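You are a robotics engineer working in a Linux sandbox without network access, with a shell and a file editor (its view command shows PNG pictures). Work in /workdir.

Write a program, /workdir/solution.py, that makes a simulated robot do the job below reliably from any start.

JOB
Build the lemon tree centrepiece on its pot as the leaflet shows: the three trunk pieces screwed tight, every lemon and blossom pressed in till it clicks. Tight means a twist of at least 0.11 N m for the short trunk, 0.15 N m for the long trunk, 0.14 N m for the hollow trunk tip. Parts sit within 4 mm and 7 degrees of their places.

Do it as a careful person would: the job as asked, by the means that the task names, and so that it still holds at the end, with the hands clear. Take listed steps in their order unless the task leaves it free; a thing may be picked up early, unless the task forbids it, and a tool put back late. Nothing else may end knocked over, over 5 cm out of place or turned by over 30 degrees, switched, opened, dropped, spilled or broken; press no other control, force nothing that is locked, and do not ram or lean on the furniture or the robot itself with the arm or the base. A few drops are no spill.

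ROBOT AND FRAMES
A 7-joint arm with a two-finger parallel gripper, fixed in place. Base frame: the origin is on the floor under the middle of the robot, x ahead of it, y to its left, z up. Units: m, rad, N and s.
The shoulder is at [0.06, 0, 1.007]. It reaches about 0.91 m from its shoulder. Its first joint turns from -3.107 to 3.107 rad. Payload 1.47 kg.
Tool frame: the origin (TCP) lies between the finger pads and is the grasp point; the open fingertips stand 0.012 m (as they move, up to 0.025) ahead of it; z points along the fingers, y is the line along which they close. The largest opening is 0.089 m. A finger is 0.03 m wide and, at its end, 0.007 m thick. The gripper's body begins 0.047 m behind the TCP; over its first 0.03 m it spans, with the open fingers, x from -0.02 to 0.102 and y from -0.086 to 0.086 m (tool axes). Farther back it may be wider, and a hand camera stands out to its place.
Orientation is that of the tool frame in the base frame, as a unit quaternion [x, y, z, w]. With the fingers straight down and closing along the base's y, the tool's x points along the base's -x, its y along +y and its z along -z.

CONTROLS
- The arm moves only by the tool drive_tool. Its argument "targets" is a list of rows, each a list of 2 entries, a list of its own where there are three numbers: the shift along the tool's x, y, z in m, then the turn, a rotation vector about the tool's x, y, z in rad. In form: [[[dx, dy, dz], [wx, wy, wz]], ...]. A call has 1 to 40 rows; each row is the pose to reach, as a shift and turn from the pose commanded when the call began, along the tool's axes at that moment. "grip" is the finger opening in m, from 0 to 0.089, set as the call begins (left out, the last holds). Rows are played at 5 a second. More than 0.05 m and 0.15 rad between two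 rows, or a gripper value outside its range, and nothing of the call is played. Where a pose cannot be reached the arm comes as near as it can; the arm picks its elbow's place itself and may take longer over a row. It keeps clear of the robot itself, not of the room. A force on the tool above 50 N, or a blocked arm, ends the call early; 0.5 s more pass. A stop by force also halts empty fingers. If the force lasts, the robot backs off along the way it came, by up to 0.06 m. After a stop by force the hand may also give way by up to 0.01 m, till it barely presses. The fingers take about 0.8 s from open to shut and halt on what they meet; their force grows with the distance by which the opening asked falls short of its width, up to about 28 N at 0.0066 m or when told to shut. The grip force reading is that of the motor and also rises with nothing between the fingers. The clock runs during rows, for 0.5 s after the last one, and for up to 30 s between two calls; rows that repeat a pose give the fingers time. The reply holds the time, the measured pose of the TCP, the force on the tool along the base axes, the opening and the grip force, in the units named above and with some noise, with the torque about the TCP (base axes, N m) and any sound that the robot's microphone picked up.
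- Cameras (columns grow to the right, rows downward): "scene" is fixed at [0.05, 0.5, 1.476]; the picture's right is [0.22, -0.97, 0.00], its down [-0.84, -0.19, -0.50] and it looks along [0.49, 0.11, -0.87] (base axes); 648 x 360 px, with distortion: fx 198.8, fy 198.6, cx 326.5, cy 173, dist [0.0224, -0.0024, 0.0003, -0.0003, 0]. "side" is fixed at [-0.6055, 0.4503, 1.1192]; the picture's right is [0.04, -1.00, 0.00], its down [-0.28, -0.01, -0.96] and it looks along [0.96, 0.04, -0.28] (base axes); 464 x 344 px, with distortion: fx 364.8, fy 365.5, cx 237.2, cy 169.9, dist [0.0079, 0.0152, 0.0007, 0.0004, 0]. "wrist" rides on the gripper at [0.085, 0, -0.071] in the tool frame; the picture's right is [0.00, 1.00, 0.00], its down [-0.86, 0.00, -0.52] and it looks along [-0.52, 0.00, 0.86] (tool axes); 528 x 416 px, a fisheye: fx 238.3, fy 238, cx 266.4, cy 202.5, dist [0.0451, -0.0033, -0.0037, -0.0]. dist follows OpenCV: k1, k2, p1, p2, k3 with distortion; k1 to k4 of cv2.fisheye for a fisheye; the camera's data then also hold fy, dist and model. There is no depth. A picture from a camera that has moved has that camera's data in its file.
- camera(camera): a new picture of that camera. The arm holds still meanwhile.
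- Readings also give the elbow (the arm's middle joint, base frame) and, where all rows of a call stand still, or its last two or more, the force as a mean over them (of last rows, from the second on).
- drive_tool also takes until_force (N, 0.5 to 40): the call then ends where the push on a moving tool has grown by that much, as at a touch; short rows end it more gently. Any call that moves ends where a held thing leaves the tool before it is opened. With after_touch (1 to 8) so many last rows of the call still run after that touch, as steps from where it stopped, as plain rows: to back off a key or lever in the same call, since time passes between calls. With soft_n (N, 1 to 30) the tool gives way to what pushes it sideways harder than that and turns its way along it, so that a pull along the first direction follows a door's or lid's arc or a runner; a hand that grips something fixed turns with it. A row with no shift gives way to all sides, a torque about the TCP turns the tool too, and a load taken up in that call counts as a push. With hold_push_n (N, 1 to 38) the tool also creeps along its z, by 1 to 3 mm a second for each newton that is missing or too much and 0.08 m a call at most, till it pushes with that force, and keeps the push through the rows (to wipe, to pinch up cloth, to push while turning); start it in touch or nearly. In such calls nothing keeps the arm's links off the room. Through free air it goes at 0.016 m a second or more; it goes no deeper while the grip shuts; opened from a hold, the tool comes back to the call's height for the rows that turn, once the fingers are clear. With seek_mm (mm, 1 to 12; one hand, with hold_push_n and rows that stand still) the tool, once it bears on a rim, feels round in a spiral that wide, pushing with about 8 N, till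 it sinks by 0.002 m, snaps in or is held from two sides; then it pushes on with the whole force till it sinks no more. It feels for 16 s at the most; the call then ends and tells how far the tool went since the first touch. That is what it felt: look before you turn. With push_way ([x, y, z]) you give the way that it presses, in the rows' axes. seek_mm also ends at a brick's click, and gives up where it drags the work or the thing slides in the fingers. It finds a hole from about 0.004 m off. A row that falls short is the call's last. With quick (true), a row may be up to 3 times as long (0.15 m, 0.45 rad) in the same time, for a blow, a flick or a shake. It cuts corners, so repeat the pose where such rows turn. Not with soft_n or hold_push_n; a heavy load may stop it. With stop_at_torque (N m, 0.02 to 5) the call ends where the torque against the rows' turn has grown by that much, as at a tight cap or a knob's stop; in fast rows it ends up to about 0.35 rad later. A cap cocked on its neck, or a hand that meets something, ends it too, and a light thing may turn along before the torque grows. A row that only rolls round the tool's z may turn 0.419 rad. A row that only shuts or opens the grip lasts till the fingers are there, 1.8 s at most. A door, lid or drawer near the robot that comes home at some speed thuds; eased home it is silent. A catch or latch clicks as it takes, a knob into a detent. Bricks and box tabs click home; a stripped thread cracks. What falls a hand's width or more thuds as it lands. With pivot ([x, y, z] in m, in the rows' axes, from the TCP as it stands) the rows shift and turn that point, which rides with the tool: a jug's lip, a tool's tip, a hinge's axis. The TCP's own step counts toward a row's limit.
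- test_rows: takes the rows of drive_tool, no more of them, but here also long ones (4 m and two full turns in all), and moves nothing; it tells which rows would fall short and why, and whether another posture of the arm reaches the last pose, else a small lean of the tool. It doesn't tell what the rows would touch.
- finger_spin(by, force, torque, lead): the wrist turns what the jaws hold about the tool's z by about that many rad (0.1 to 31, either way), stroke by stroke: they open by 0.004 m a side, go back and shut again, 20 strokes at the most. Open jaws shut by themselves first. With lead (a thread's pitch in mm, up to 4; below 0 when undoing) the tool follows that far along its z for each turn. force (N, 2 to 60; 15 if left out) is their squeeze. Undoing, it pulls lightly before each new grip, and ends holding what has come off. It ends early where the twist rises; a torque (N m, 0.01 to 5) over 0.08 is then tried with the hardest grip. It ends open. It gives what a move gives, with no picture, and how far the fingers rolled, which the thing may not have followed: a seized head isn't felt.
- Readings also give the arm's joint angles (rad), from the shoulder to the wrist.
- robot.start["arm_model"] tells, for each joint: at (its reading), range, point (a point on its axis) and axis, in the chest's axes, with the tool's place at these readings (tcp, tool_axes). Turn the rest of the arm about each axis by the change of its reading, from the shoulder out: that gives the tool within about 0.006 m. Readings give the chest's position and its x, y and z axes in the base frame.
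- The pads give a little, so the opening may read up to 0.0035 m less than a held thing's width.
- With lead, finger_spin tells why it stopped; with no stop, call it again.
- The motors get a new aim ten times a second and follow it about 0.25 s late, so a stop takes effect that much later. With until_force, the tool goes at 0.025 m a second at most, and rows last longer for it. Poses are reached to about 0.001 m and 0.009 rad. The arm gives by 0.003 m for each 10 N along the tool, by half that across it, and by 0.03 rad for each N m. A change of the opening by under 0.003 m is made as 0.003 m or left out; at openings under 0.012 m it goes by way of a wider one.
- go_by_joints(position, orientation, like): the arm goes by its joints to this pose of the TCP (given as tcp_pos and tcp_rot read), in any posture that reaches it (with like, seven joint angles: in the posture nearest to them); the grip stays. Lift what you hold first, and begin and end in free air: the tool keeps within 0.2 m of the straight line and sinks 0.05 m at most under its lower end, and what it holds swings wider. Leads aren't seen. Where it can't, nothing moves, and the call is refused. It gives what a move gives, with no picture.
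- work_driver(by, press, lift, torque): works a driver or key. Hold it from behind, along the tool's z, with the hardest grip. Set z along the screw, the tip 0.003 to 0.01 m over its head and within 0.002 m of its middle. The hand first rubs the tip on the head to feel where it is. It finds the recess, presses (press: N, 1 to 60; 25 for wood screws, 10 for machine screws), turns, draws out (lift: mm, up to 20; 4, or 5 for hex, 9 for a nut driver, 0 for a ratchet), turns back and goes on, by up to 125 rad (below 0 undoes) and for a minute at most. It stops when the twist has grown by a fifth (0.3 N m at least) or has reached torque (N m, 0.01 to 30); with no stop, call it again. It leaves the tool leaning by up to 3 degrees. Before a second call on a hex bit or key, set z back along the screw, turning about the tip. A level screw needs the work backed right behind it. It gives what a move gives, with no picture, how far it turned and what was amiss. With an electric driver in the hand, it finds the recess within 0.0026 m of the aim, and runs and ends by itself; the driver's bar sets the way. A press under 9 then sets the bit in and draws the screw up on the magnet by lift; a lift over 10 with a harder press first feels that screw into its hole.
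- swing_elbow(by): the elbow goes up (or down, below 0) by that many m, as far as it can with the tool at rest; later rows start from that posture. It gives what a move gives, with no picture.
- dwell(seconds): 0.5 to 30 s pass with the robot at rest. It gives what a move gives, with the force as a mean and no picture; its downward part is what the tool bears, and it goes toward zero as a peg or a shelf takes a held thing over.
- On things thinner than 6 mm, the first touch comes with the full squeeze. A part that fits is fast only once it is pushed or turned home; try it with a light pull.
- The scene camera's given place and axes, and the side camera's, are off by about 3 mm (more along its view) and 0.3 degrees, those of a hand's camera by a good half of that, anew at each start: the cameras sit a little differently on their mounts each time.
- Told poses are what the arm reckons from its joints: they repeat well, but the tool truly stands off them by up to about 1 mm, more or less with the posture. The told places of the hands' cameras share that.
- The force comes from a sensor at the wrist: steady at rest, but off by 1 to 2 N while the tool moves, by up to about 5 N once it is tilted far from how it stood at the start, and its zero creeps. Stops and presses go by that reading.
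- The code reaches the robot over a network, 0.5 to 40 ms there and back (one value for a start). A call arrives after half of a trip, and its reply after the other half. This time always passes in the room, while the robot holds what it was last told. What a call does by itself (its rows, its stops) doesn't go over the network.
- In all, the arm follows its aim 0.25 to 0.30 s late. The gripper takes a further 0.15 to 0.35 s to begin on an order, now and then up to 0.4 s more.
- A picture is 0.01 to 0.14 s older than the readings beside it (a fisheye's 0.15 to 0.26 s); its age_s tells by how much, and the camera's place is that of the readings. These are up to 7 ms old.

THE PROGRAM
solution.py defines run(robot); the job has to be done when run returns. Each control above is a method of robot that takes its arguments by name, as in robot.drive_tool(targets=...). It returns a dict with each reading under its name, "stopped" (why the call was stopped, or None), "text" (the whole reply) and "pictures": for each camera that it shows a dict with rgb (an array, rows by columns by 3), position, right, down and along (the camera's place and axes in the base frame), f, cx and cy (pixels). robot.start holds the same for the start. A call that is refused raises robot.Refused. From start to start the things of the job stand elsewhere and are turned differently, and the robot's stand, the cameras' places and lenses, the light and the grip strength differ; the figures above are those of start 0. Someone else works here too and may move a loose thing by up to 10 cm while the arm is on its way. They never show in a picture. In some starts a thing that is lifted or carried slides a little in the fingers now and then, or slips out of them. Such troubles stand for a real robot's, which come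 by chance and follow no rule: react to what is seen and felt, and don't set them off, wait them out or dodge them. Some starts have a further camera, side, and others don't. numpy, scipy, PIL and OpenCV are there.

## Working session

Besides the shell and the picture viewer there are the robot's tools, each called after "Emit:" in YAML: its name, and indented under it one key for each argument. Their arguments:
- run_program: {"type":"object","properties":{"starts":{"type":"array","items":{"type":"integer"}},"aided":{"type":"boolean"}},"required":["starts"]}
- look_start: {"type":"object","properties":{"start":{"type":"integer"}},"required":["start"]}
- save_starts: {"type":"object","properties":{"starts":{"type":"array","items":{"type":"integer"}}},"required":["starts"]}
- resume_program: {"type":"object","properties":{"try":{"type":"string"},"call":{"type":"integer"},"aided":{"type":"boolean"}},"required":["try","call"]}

Start 0 reads:
time_s: 0.0
tcp_pos: [0.5208, -0.0502, 1.0298]
tcp_rot: [-0.001, 1.0, 0.0, 0.0]
force: [0.0, 0.0, 0.0]
ft_torque: [0.0, 0.0, 0.0]
width: 0.0888
grasp_force: 0.2
joint angles: [1.627, -0.764, -1.293, 1.864, -0.728, 1.545, -2.686]
elbow: [0.121, -0.1891, 1.229]
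chest position: [-0.0, 0.0, 1.007]
chest axes: [[1.0, 0.0004, 0.0], [-0.0004, 1.0, 0.0], [0.0, 0.0, 1.0]]
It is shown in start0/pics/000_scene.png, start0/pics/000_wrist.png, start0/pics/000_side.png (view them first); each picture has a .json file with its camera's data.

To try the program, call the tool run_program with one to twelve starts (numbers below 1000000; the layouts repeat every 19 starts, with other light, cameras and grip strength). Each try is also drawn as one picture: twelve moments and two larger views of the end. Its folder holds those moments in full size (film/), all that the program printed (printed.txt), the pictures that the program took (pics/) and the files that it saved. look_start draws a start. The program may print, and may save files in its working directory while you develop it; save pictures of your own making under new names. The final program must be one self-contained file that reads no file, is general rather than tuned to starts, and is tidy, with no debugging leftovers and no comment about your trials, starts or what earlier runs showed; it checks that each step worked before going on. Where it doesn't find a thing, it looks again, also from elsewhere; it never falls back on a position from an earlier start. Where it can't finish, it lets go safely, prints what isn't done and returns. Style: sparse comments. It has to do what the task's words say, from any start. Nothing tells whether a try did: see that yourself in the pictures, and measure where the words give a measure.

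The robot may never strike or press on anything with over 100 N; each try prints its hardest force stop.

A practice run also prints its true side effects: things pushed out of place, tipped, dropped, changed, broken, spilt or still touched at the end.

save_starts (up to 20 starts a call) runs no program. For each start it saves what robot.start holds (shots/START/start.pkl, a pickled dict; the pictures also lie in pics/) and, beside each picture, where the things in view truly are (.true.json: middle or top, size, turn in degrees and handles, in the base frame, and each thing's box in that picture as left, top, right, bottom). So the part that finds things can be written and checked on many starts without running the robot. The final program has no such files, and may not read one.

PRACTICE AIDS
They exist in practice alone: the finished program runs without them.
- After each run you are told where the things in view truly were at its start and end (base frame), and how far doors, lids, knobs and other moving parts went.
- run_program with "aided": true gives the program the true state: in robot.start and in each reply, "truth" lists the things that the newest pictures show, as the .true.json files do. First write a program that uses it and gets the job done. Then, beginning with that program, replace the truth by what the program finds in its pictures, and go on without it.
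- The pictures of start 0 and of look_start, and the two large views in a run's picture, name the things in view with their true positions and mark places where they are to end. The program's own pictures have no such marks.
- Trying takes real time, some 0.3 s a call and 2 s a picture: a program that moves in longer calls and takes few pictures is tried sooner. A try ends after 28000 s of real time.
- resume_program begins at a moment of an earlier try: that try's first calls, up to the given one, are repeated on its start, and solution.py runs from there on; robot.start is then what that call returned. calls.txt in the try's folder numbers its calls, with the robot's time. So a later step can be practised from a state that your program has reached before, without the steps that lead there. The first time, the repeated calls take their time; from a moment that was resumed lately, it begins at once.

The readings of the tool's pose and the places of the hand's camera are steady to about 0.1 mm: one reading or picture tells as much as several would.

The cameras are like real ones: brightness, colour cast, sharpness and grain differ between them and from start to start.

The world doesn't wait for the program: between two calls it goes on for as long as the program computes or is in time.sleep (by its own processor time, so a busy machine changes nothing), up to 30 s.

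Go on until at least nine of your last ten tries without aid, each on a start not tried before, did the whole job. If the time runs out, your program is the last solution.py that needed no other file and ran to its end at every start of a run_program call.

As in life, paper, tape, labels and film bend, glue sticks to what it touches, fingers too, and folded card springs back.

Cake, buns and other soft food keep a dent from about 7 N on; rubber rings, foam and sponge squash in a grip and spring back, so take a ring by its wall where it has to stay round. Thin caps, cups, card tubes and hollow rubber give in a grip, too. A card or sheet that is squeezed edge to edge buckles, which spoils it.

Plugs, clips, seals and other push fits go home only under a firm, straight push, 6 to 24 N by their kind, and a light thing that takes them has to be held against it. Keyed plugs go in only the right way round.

```bash
cd /workdir; ls -laR . | head -50; for f in start0/pics/*.json; do echo $f; cat $f; echo; done; nproc; free -g; python3 -c "import cv2, scipy, numpy; print(cv2.__version__, scipy.__version__, numpy.__version__)"; pip list 2>/dev/null
```

```text
.:
total 16
drwxr-xr-x  4 agent agent 4096 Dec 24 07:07 .
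drwxr-xr-x 22 root  root  4096 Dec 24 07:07 ..
drwxr-xr-x  2 agent agent 4096 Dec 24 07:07 pics
drwxr-xr-x  3 agent agent 4096 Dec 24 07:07 start0

./pics:
total 8
drwxr-xr-x 2 agent agent 4096 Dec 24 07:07 .
drwxr-xr-x 4 agent agent 4096 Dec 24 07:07 ..

./start0:
total 12
drwxr-xr-x 3 agent agent 4096 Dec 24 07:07 .
drwxr-xr-x 4 agent agent 4096 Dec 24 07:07 ..
drwxr-xr-x 2 agent agent 4096 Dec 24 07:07 pics

./start0/pics:
total 892
drwxr-xr-x 2 agent agent   4096 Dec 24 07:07 .
drwxr-xr-x 3 agent agent   4096 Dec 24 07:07 ..
-rw-r--r-- 1 agent agent    270 Jan  1  1970 000_scene.json
-rw-r--r-- 1 agent agent 328703 Jan  1  1970 000_scene.png
-rw-r--r-- 1 agent agent    276 Jan  1  1970 000_side.json
-rw-r--r-- 1 agent agent 261368 Jan  1  1970 000_side.png
-rw-r--r-- 1 agent agent    271 Jan  1  1970 000_wrist.json
-rw-r--r-- 1 agent agent 298814 Jan  1  1970 000_wrist.png
start0/pics/000_scene.json
{"position": [0.05, 0.5, 1.476], "right": [0.2237, -0.9747, 0.0], "down": [-0.845, -0.1939, -0.4985], "along": [0.4858, 0.1115, -0.8669], "f": 198.8, "cx": 326.5, "cy": 173.0, "fy": 198.6, "dist": [0.0224, -0.0024, 0.0003, -0.0003, 0], "model": "radial", "age_s": 0.094}
start0/pics/000_side.json
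{"position": [-0.6055, 0.4503, 1.1192], "right": [0.0382, -0.9993, 0.0], "down": [-0.2805, -0.0107, -0.9598], "along": [0.9591, 0.0366, -0.2807], "f": 364.8, "cx": 237.2, "cy": 169.9, "fy": 365.5, "dist": [0.0079, 0.0152, 0.0007, 0.0004, 0], "model": "radial", "age_s": 0.103}
start0/pics/000_wrist.json
{"position": [0.4357, -0.0498, 1.1005], "right": [-0.0021, 1.0, -0.0009], "down": [0.8567, 0.0023, 0.5157], "along": [0.5157, 0.0003, -0.8567], "f": 238.3, "cx": 266.4, "cy": 202.5, "fy": 238.0, "dist": [0.0451, -0.0033, -0.0037, -0.0], "model": "fisheye", "age_s": 0.18}
2
               total        used        free      shared  buff/cache   available
Mem:               3           0           3           0           0           3
Swap:              0           0           0
4.12.0 1.16.1 2.3.5
```

View /workdir/start0/pics/000_scene.png

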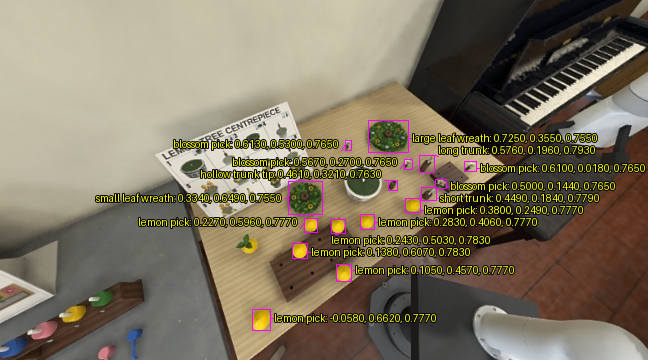

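View /workdir/start0/pics/000_wrist.png

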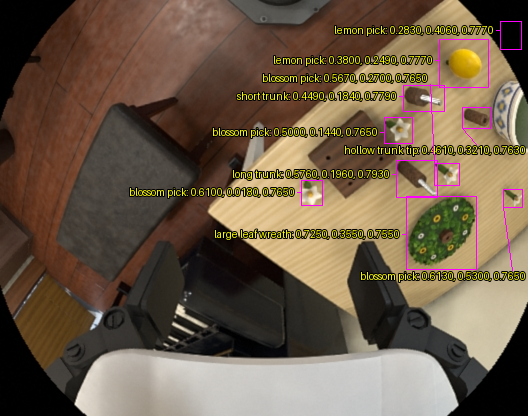

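View /workdir/start0/pics/000_side.png

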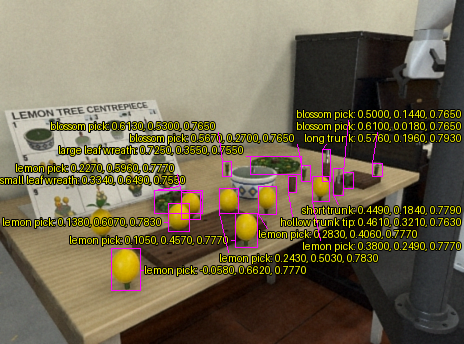

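Emit:
save_starts:
  starts: [0,1,2,3,4,5,6,7,8,9,10,11,12,13,14,15,16,17,18]

```text
shots/0: start.pkl, pics/000_scene.true.json, pics/000_wrist.true.json, pics/000_side.true.json
shots/1: start.pkl, pics/000_scene.true.json, pics/000_wrist.true.json, pics/000_side.true.json
shots/2: start.pkl, pics/000_scene.true.json, pics/000_wrist.true.json, pics/000_side.true.json
shots/3: start.pkl, pics/000_scene.true.json, pics/000_wrist.true.json, pics/000_side.true.json
shots/4: start.pkl, pics/000_scene.true.json, pics/000_wrist.true.json, pics/000_side.true.json
shots/5: start.pkl, pics/000_scene.true.json, pics/000_wrist.true.json, pics/000_side.true.json
shots/6: start.pkl, pics/000_scene.true.json, pics/000_wrist.true.json, pics/000_side.true.json
shots/7: start.pkl, pics/000_scene.true.json, pics/000_wrist.true.json, pics/000_side.true.json
shots/8: start.pkl, pics/000_scene.true.json, pics/000_wrist.true.json, pics/000_side.true.json
shots/9: start.pkl, pics/000_scene.true.json, pics/000_wrist.true.json, pics/000_side.true.json
shots/10: start.pkl, pics/000_scene.true.json, pics/000_wrist.true.json, pics/000_side.true.json
shots/11: start.pkl, pics/000_scene.true.json, pics/000_wrist.true.json, pics/000_side.true.json
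shots/12: start.pkl, pics/000_scene.true.json, pics/000_wrist.true.json, pics/000_side.true.json
shots/13: start.pkl, pics/000_scene.true.json, pics/000_wrist.true.json, pics/000_side.true.json
shots/14: start.pkl, pics/000_scene.true.json, pics/000_wrist.true.json, pics/000_side.true.json
shots/15: start.pkl, pics/000_scene.true.json, pics/000_wrist.true.json, pics/000_side.true.json
shots/16: start.pkl, pics/000_scene.true.json, pics/000_wrist.true.json, pics/000_side.true.json
shots/17: start.pkl, pics/000_scene.true.json, pics/000_wrist.true.json, pics/000_side.true.json
shots/18: start.pkl, pics/000_scene.true.json, pics/000_wrist.true.json, pics/000_side.true.json
```

```bash
cd /workdir; ls -R shots/0; cat shots/0/pics/000_scene.true.json; echo; python3 -c "
import pickle
d=pickle.load(open('shots/0/start.pkl','rb'))
for k,v in d.items():
    if k=='pictures':
        for c,p in v.items(): print(c,{a:(b if a!='rgb' else b.shape) for a,b in p.items()})
    else: print(k,v)
"
```

```text
shots/0:
pics
start.pkl

shots/0/pics:
000_scene.json
000_scene.png
000_scene.true.json
000_side.json
000_side.png
000_side.true.json
000_wrist.json
000_wrist.png
000_wrist.true.json
{"time_s": 0.0, "things": [{"name": "large leaf wreath", "centre": [0.725, 0.355, 0.755], "size": [0.176, 0.176, 0.03], "yaw": -44.0, "tilt": 0, "foot_top_z": [0.74, 0.77], "box": [368, 120, 408, 152]}, {"name": "small leaf wreath", "centre": [0.334, 0.649, 0.755], "size": [0.12, 0.12, 0.03], "yaw": -46.0, "tilt": 0, "foot_top_z": [0.74, 0.77], "box": [288, 181, 322, 214]}, {"name": "short trunk", "centre": [0.449, 0.184, 0.779], "size": [0.028, 0.028, 0.078], "yaw": -113.0, "tilt": 0, "foot_top_z": [0.74, 0.818], "box": [421, 187, 436, 200]}, {"name": "long trunk", "centre": [0.576, 0.196, 0.793], "size":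 [0.025, 0.025, 0.106], "yaw": -13.0, "tilt": 0, "foot_top_z": [0.74, 0.846], "box": [419, 155, 434, 172]}, {"name": "hollow trunk tip", "centre": [0.461, 0.321, 0.763], "size": [0.022, 0.022, 0.046], "yaw": -104.0, "tilt": 0, "foot_top_z": [0.74, 0.786], "box": [388, 180, 397, 190]}, {"name": "lemon pick", "centre": [-0.058, 0.662, 0.777], "size": [0.047, 0.047, 0.074], "yaw": 11.0, "tilt": 0, "foot_top_z": [0.74, 0.814], "box": [252, 309, 270, 330]}, {"name": "lemon pick", "centre": [0.283, 0.406, 0.777], "size": [0.047, 0.047, 0.074], "yaw": 11.0, "tilt": 0, "foot_top_z": [0.74, 0.814], "box": [360, 214, 374, 229]}, {"name": "lemon pick", "centre": [0.38, 0.249, 0.777], "size": [0.047, 0.047, 0.074], "yaw": -167.0, "tilt": 0, "foot_top_z": [0.74, 0.814], "box": [405, 198, 420, 212]}, {"name": "lemon pick", "centre": [0.105, 0.457, 0.777], "size": [0.047, 0.047, 0.074], "yaw": -120.0, "tilt": 0, "foot_top_z": [0.74, 0.814], "box": [336, 264, 351, 281]}, {"name": "lemon pick", "centre": [0.138, 0.607, 0.783], "size": [0.047, 0.047, 0.074], "yaw": -45.0, "tilt": 0, "foot_top_z": [0.746, 0.82], "box": [292, 243, 307, 258]}, {"name": "lemon pick", "centre": [0.227, 0.596, 0.777], "size": [0.047, 0.047, 0.074], "yaw": 83.0, "tilt": 0, "foot_top_z": [0.74, 0.814], "box": [304, 218, 317, 232]}, {"name": "lemon pick", "centre": [0.243, 0.503, 0.783], "size": [0.047, 0.047, 0.074], "yaw": -45.0, "tilt": 0, "foot_top_z": [0.746, 0.82], "box": [331, 219, 345, 233]}, {"name": "blossom pick", "centre": [0.567, 0.27, 0.765], "size": [0.032, 0.03, 0.051], "yaw": -9.0, "tilt": 0, "foot_top_z": [0.74, 0.791], "box": [404, 159, 412, 169]}, {"name": "blossom pick", "centre": [0.61, 0.018, 0.765], "size": [0.032, 0.03, 0.051], "yaw": -128.0, "tilt": 0, "foot_top_z": [0.74, 0.791], "box":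 [464, 161, 476, 171]}, {"name": "blossom pick", "centre": [0.613, 0.53, 0.765], "size": [0.032, 0.03, 0.051], "yaw": -9.0, "tilt": 0, "foot_top_z": [0.74, 0.791], "box": [345, 140, 351, 150]}, {"name": "blossom pick", "centre": [0.5, 0.144, 0.765], "size": [0.032, 0.03, 0.051], "yaw": -17.0, "tilt": 0, "foot_top_z": [0.74, 0.791], "box": [435, 179, 446, 188]}]}
stopped None
text time_s: 0.0
tcp_pos: [0.5208, -0.0502, 1.0298]
tcp_rot: [-0.001, 1.0, 0.0, 0.0]
force: [0.0, 0.0, 0.0]
ft_torque: [0.0, 0.0, 0.0]
width: 0.0888
grasp_force: 0.2
joint angles: [1.627, -0.764, -1.293, 1.864, -0.728, 1.545, -2.686]
elbow: [0.121, -0.1891, 1.229]
chest position: [-0.0, 0.0, 1.007]
chest axes: [[1.0, 0.0004, 0.0], [-0.0004, 1.0, 0.0], [0.0, 0.0, 1.0]]
time_s 0.0
tcp_pos [0.5208, -0.0502, 1.0298]
tcp_rot [-0.001, 1.0, 0.0, 0.0]
force [0.0, 0.0, 0.0]
ft_torque [0.0, 0.0, 0.0]
width 0.0888
grasp_force 0.2
joint angles [1.627, -0.764, -1.293, 1.864, -0.728, 1.545, -2.686]
elbow [0.121, -0.1891, 1.229]
chest position [-0.0, 0.0, 1.007]
chest axes [[1.0, 0.0004, 0.0], [-0.0004, 1.0, 0.0], [0.0, 0.0, 1.0]]
scene {'position': array([0.05 , 0.5  , 1.476]), 'right': array([ 0.2237, -0.9747,  0.    ]), 'down': array([-0.845 , -0.1939, -0.4985]), 'along': array([ 0.4858,  0.1115, -0.8669]), 'f': 198.8, 'cx': 326.5, 'cy': 173.0, 'fy': 198.6, 'dist': array([ 0.0224, -0.0024,  0.0003, -0.0003,  0.    ]), 'model': 'radial', 'age_s': 0.094, 'rgb': (360, 648, 3)}
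wrist {'position': array([ 0.4357, -0.0498,  1.1005]), 'right': array([-2.1e-03,  1.0e+00, -9.0e-04]), 'down': array([0.8567, 0.0023, 0.5157]), 'along': array([ 5.157e-01,  3.000e-04, -8.567e-01]), 'f': 238.3, 'cx': 266.4, 'cy': 202.5, 'fy': 238.0, 'dist': array([ 0.0451, -0.0033, -0.0037, -0.    ]), 'model': 'fisheye', 'age_s': 0.18, 'rgb': (416, 528, 3)}
side {'position': array([-0.6055,  0.4503,  1.1192]), 'right': array([ 0.0382, -0.9993,  0.    ]), 'down': array([-0.2805, -0.0107, -0.9598]), 'along': array([ 0.9591,  0.0366, -0.2807]), 'f': 364.8, 'cx': 237.2, 'cy': 169.9, 'fy': 365.5, 'dist': array([0.0079, 0.0152, 0.0007, 0.0004, 0.    ]), 'model': 'radial', 'age_s': 0.103, 'rgb': (344, 464, 3)}
arm_model {'at': [1.62665, -0.76393, -1.29294, 1.86488, -0.72867, 1.54409, -2.68606], 'range': [[-3.05433, 3.05433], [-2.02458, 2.05949], [-3.05433, 3.05433], [-0.05236, 3.15905], [-3.05433, 3.05433], [-1.65806, 3.10669], [-3.05433, 3.05433]], 'point': [[0.06, 0.0, 0.0], [0.06, 0.0, 0.0], [0.0713, -0.2024, 0.2116], [0.1212, -0.1892, 0.2215], [0.4526, -0.0837, 0.2699], [0.4526, -0.0837, 0.2699], [0.5207, -0.0503, 0.1728]], 'axis': [[0.0, 0.0, 1.0], [-0.9984, -0.0559, 0.0], [0.0387, -0.6907, 0.7221], [-0.3127, 0.678, 0.6652], [0.8971, 0.4409, -0.0277], [-0.4411, 0.8974, -0.0005], [-0.0006, -0.0008, -1.0]], 'slides': [False, False, False, False, False, False, False], 'tcp': [0.5207, -0.0504, 0.023], 'tool_axes': [[-1.0, -0.0013, 0.0006], [-0.0013, 1.0, -0.0008], [-0.0006, -0.0008, -1.0]]}
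```

```bash
cd /workdir; mkdir -p v; python3 -c "
import pickle,cv2,numpy as np
d=pickle.load(open('shots/0/start.pkl','rb'))
for c,p in d['pictures'].items() if 'pictures' in d else [(k,d[k]) for k in ['scene','wrist','side']]:
    cv2.imwrite('v/s0_%s.png'%c,cv2.resize(p['rgb'][...,::-1],None,fx=3,fy=3,interpolation=cv2.INTER_CUBIC))
print(d.keys())
"
```

```text
dict_keys(['stopped', 'text', 'time_s', 'tcp_pos', 'tcp_rot', 'force', 'ft_torque', 'width', 'grasp_force', 'joint angles', 'elbow', 'chest position', 'chest axes', 'pictures', 'arm_model'])
```

View /workdir/v/s0_scene.png

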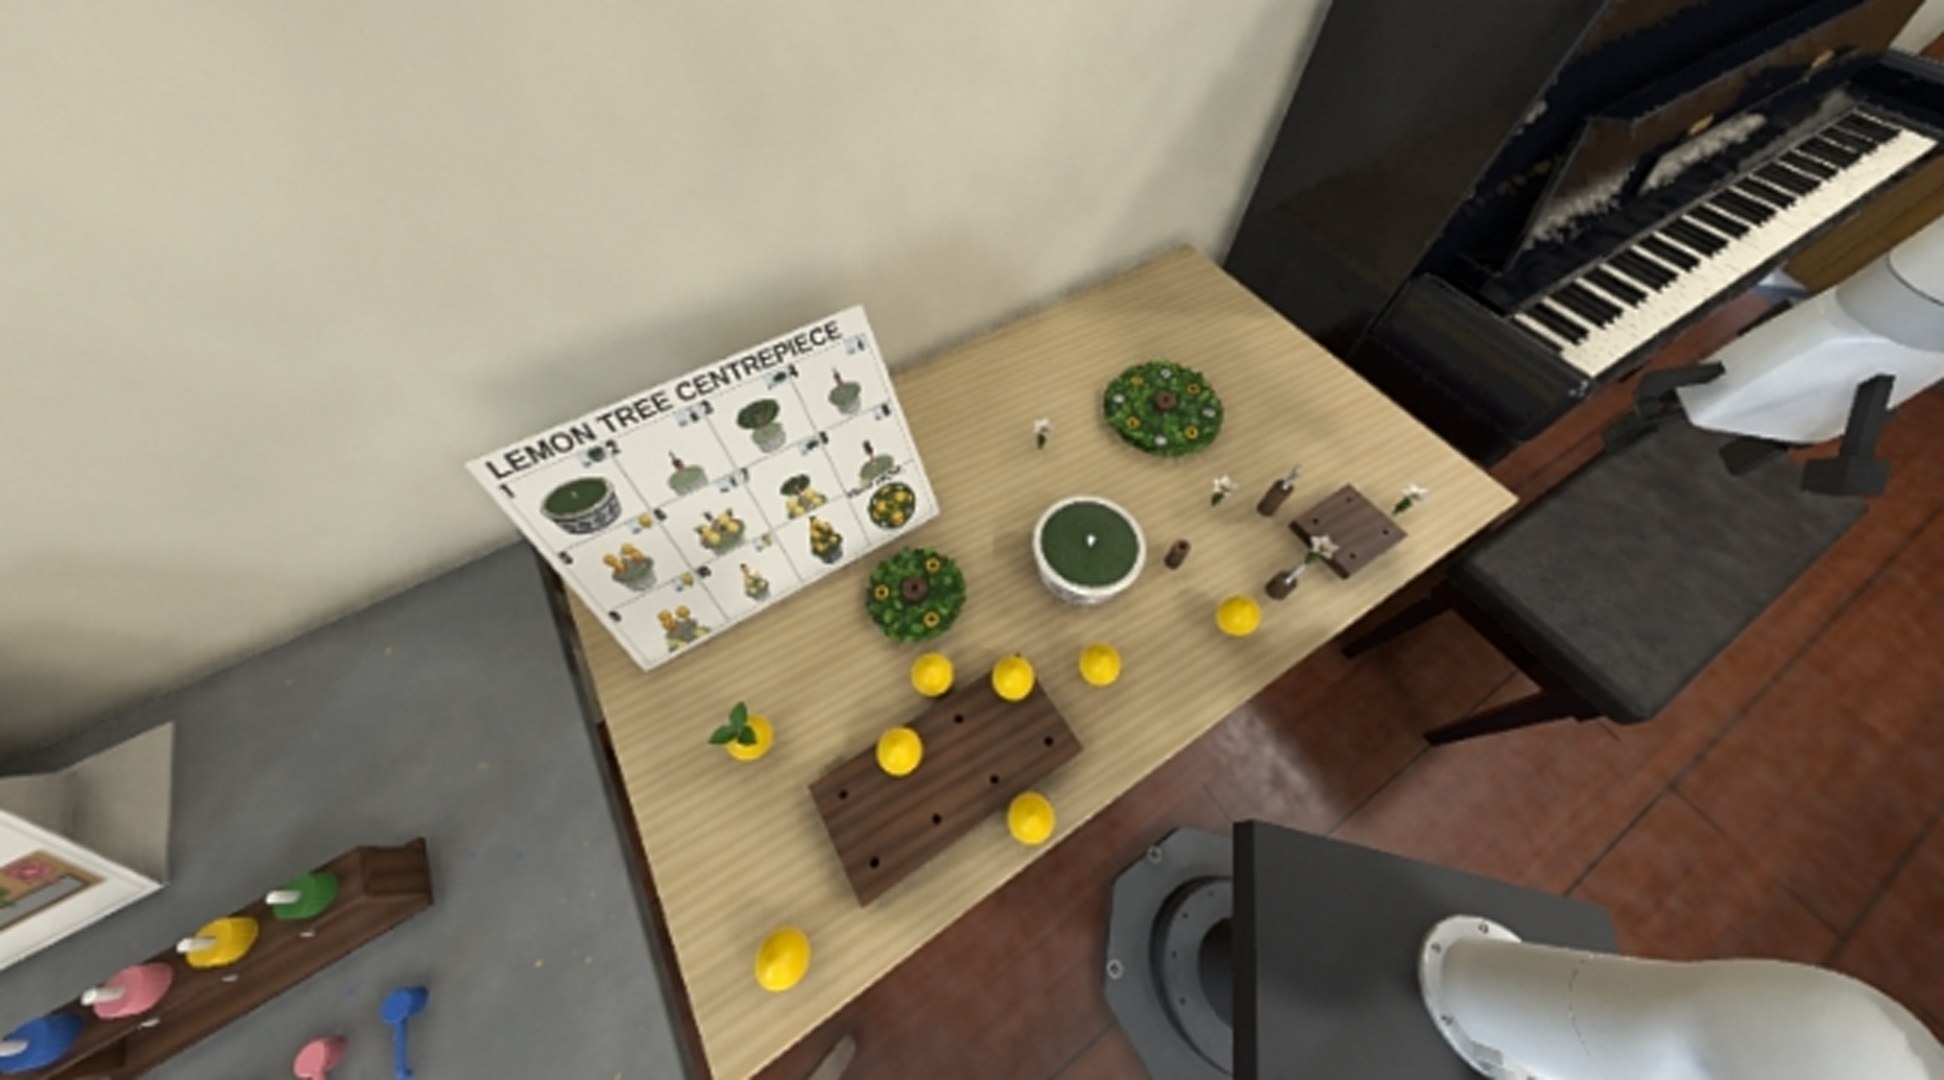

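View /workdir/v/s0_side.png

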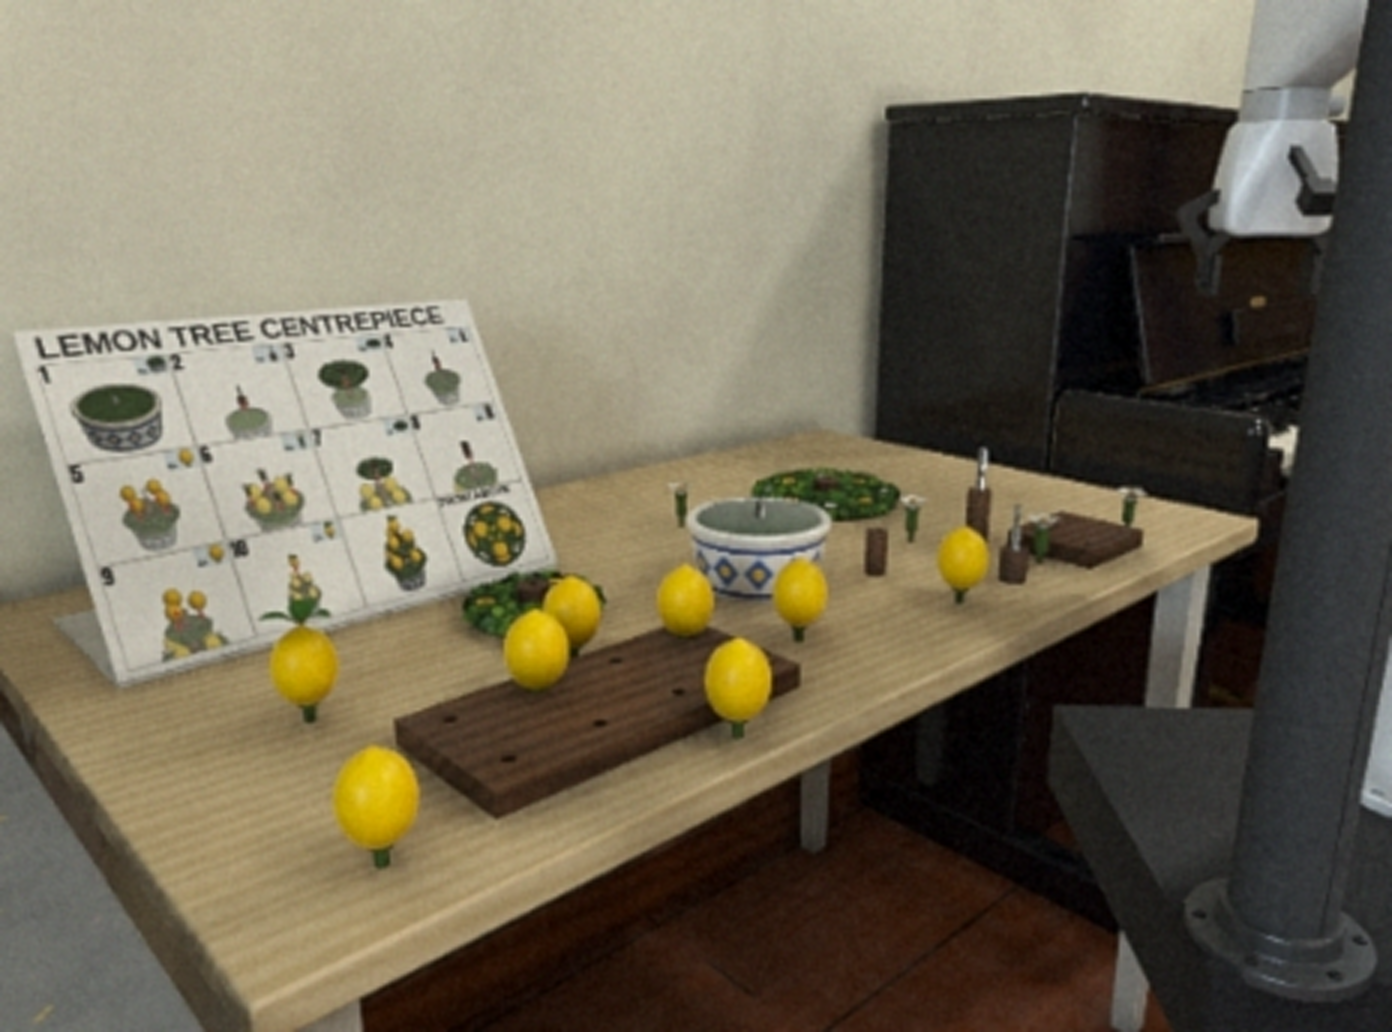

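View /workdir/v/s0_wrist.png

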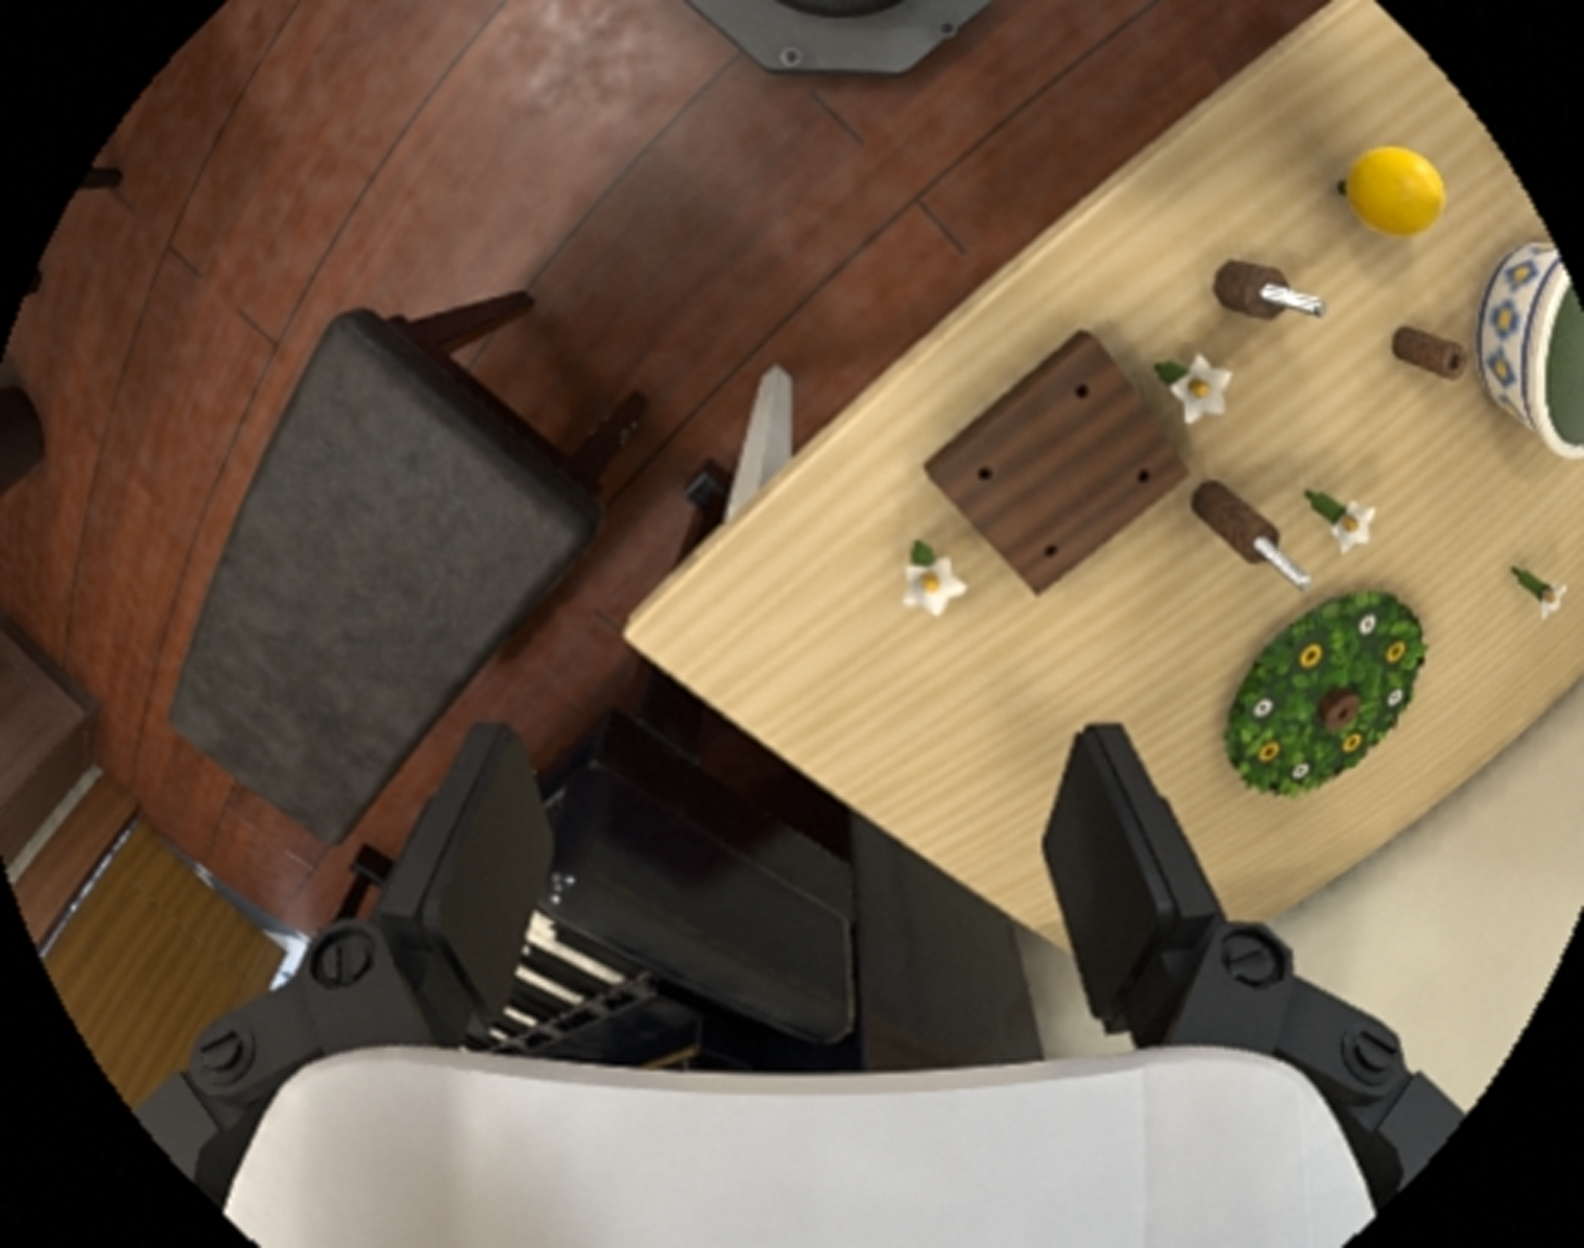

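```bash
cd /workdir; python3 -c "
import pickle,cv2,numpy as np,json
ims=[]
for s in range(19):
    d=pickle.load(open('shots/%d/start.pkl'%s,'rb'))
    p=d['pictures']['scene']
    print(s,d['tcp_pos'],d['tcp_rot'],d['chest position'],[(c,p['rgb'].shape,np.round(p['position'],2).tolist(),p['f']) for c,p in d['pictures'].items()])
    im=p['rgb'][...,::-1].copy()
    im=cv2.resize(im,(648,360))
    cv2.putText(im,str(s),(5,25),0,0.9,(0,0,255),2)
    ims.append(im)
ims.append(ims[0]*0);ims.append(ims[0]*0)
for k in range(2):
    a=ims[k*9:(k+1)*9] if k==0 else ims[9:21]
    cv2.imwrite('v/all%d.png'%k,np.vstack([np.hstack(a[i:i+3]) for i in range(0,len(a),3)]))
"
```

```text
0 [0.5208, -0.0502, 1.0298] [-0.001, 1.0, 0.0, 0.0] [-0.0, 0.0, 1.007] [('scene', (360, 648, 3), [0.05, 0.5, 1.48], 198.8), ('wrist', (416, 528, 3), [0.44, -0.05, 1.1], 238.3), ('side', (344, 464, 3), [-0.61, 0.45, 1.12], 364.8)]
1 [0.368, 0.2807, 1.0757] [0.0, 1.0, 0.0, 0.0] [-0.0, -0.0002, 1.007] [('scene', (360, 648, 3), [0.05, 0.65, 1.32], 198.8), ('wrist', (416, 528, 3), [0.28, 0.28, 1.15], 238.3), ('side', (344, 464, 3), [0.58, -1.05, 1.22], 469.6)]
2 [0.3794, 0.1735, 1.1124] [0.001, 1.0, 0.0, 0.0] [0.0001, -0.0001, 1.0072] [('scene', (360, 648, 3), [0.4, -0.65, 1.48], 228.5), ('wrist', (416, 528, 3), [0.29, 0.17, 1.18], 238.3), ('side', (344, 464, 3), [0.16, 1.02, 1.27], 452.5)]
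3 [0.0421, 0.457, 1.0915] [0.0, 1.0, 0.0, 0.0] [-0.0, -0.0002, 1.007] [('scene', (360, 648, 3), [0.4, -0.5, 1.32], 203.6), ('wrist', (416, 528, 3), [-0.04, 0.46, 1.16], 238.3), ('side', (344, 464, 3), [0.4, -0.63, 1.09], 367.6)]
4 [0.2536, 0.3119, 1.0369] [0.001, 1.0, 0.0, 0.001] [-0.0001, -0.0, 1.0071] [('scene', (360, 648, 3), [0.22, -0.5, 1.48], 210.8), ('wrist', (416, 528, 3), [0.17, 0.31, 1.11], 238.3), ('side', (344, 464, 3), [-0.16, -0.59, 1.23], 432.2)]
5 [0.2977, 0.3909, 1.0814] [0.0, 1.0, 0.0, 0.001] [0.0, -0.0, 1.0071] [('scene', (360, 648, 3), [0.4, -0.5, 1.32], 254.4), ('wrist', (416, 528, 3), [0.21, 0.39, 1.15], 238.3), ('side', (344, 464, 3), [0.1, 1.08, 1.2], 371.6)]
6 [0.4029, -0.2829, 1.0594] [-0.001, 1.0, -0.001, -0.002] [-0.0001, -0.0, 1.0072] [('scene', (360, 648, 3), [0.4, 0.5, 1.48], 214.2), ('wrist', (416, 528, 3), [0.32, -0.28, 1.13], 238.3), ('side', (344, 464, 3), [-0.05, 0.94, 1.36], 441.7)]
7 [0.3784, 0.1023, 1.0851] [-0.001, 1.0, 0.0, 0.001] [0.0001, 0.0001, 1.007] [('scene', (360, 648, 3), [0.05, 0.65, 1.48], 220.7), ('wrist', (416, 528, 3), [0.29, 0.1, 1.16], 238.3), ('side', (344, 464, 3), [0.5, -1.02, 1.39], 469.6)]
8 [0.4542, -0.0558, 1.0859] [0.0, 1.0, 0.0, 0.0] [0.0001, -0.0001, 1.007] [('scene', (360, 648, 3), [0.05, 0.65, 1.48], 198.8), ('wrist', (416, 528, 3), [0.37, -0.06, 1.16], 238.3), ('side', (344, 464, 3), [-0.41, 0.96, 1.34], 338.8)]
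9 [0.3233, 0.338, 1.0274] [-0.001, 1.0, 0.0, 0.0] [0.0, -0.0001, 1.0069] [('scene', (360, 648, 3), [0.4, 0.65, 1.32], 256.3), ('wrist', (416, 528, 3), [0.24, 0.34, 1.1], 238.3), ('side', (344, 464, 3), [-0.6, 0.62, 1.29], 358.7)]
10 [0.4607, -0.1464, 1.1035] [0.002, 1.0, 0.0, -0.001] [-0.0001, -0.0002, 1.007] [('scene', (360, 648, 3), [0.05, 0.5, 1.32], 231.6), ('wrist', (416, 528, 3), [0.38, -0.15, 1.17], 238.3), ('side', (344, 464, 3), [0.08, -0.8, 1.17], 383.4)]
11 [0.3879, 0.2525, 1.054] [0.001, 1.0, 0.0, 0.0] [0.0001, 0.0, 1.007] [('scene', (360, 648, 3), [0.4, -0.65, 1.32], 248.9), ('wrist', (416, 528, 3), [0.3, 0.25, 1.12], 238.3), ('side', (344, 464, 3), [-0.05, -0.77, 1.13], 354.1)]
12 [0.4202, 0.1765, 1.0874] [0.0, 1.0, 0.0, 0.002] [0.0, -0.0001, 1.007] [('scene', (360, 648, 3), [0.4, -0.65, 1.32], 214.3), ('wrist', (416, 528, 3), [0.34, 0.18, 1.16], 238.3), ('side', (344, 464, 3), [-0.15, 1.0, 1.14], 439.3)]
13 [0.4056, -0.1677, 1.0841] [-0.001, 1.0, 0.0, 0.0] [0.0001, -0.0001, 1.0072] [('scene', (360, 648, 3), [0.4, 0.5, 1.48], 235.0), ('wrist', (416, 528, 3), [0.32, -0.17, 1.15], 238.3), ('side', (344, 464, 3), [0.13, -0.76, 1.18], 389.3)]
14 [0.4596, -0.1464, 1.0221] [0.0, 1.0, 0.0, 0.0] [-0.0001, -0.0, 1.0071] [('scene', (360, 648, 3), [0.05, -0.65, 1.32], 198.8), ('wrist', (416, 528, 3), [0.37, -0.15, 1.09], 238.3), ('side', (344, 464, 3), [0.49, 1.23, 1.15], 414.6)]
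15 [0.3886, 0.0469, 1.0746] [-0.001, 1.0, 0.0, 0.0] [0.0, -0.0001, 1.0069] [('scene', (360, 648, 3), [0.22, 0.5, 1.48], 201.2), ('wrist', (416, 528, 3), [0.3, 0.05, 1.15], 238.3), ('side', (344, 464, 3), [-0.38, 0.68, 1.32], 379.8)]
16 [0.5315, -0.0611, 1.0148] [0.001, 1.0, 0.0, 0.001] [0.0, -0.0001, 1.007] [('scene', (360, 648, 3), [0.05, -0.65, 1.32], 240.2), ('wrist', (416, 528, 3), [0.45, -0.06, 1.09], 238.3), ('side', (344, 464, 3), [0.05, 1.01, 1.2], 410.4)]
17 [0.4389, -0.1915, 1.0718] [-0.001, 1.0, 0.0, 0.0] [-0.0001, -0.0003, 1.007] [('scene', (360, 648, 3), [0.22, -0.65, 1.48], 198.8), ('wrist', (416, 528, 3), [0.35, -0.19, 1.14], 238.3), ('side', (344, 464, 3), [0.54, 0.71, 1.16], 392.6)]
18 [0.3382, -0.4029, 1.0643] [0.0, 1.0, 0.0, 0.0] [0.0, 0.0, 1.007] [('scene', (360, 648, 3), [0.4, 0.65, 1.48], 198.8), ('wrist', (416, 528, 3), [0.25, -0.4, 1.13], 238.3), ('side', (344, 464, 3), [0.1, 0.99, 1.15], 407.6)]
```

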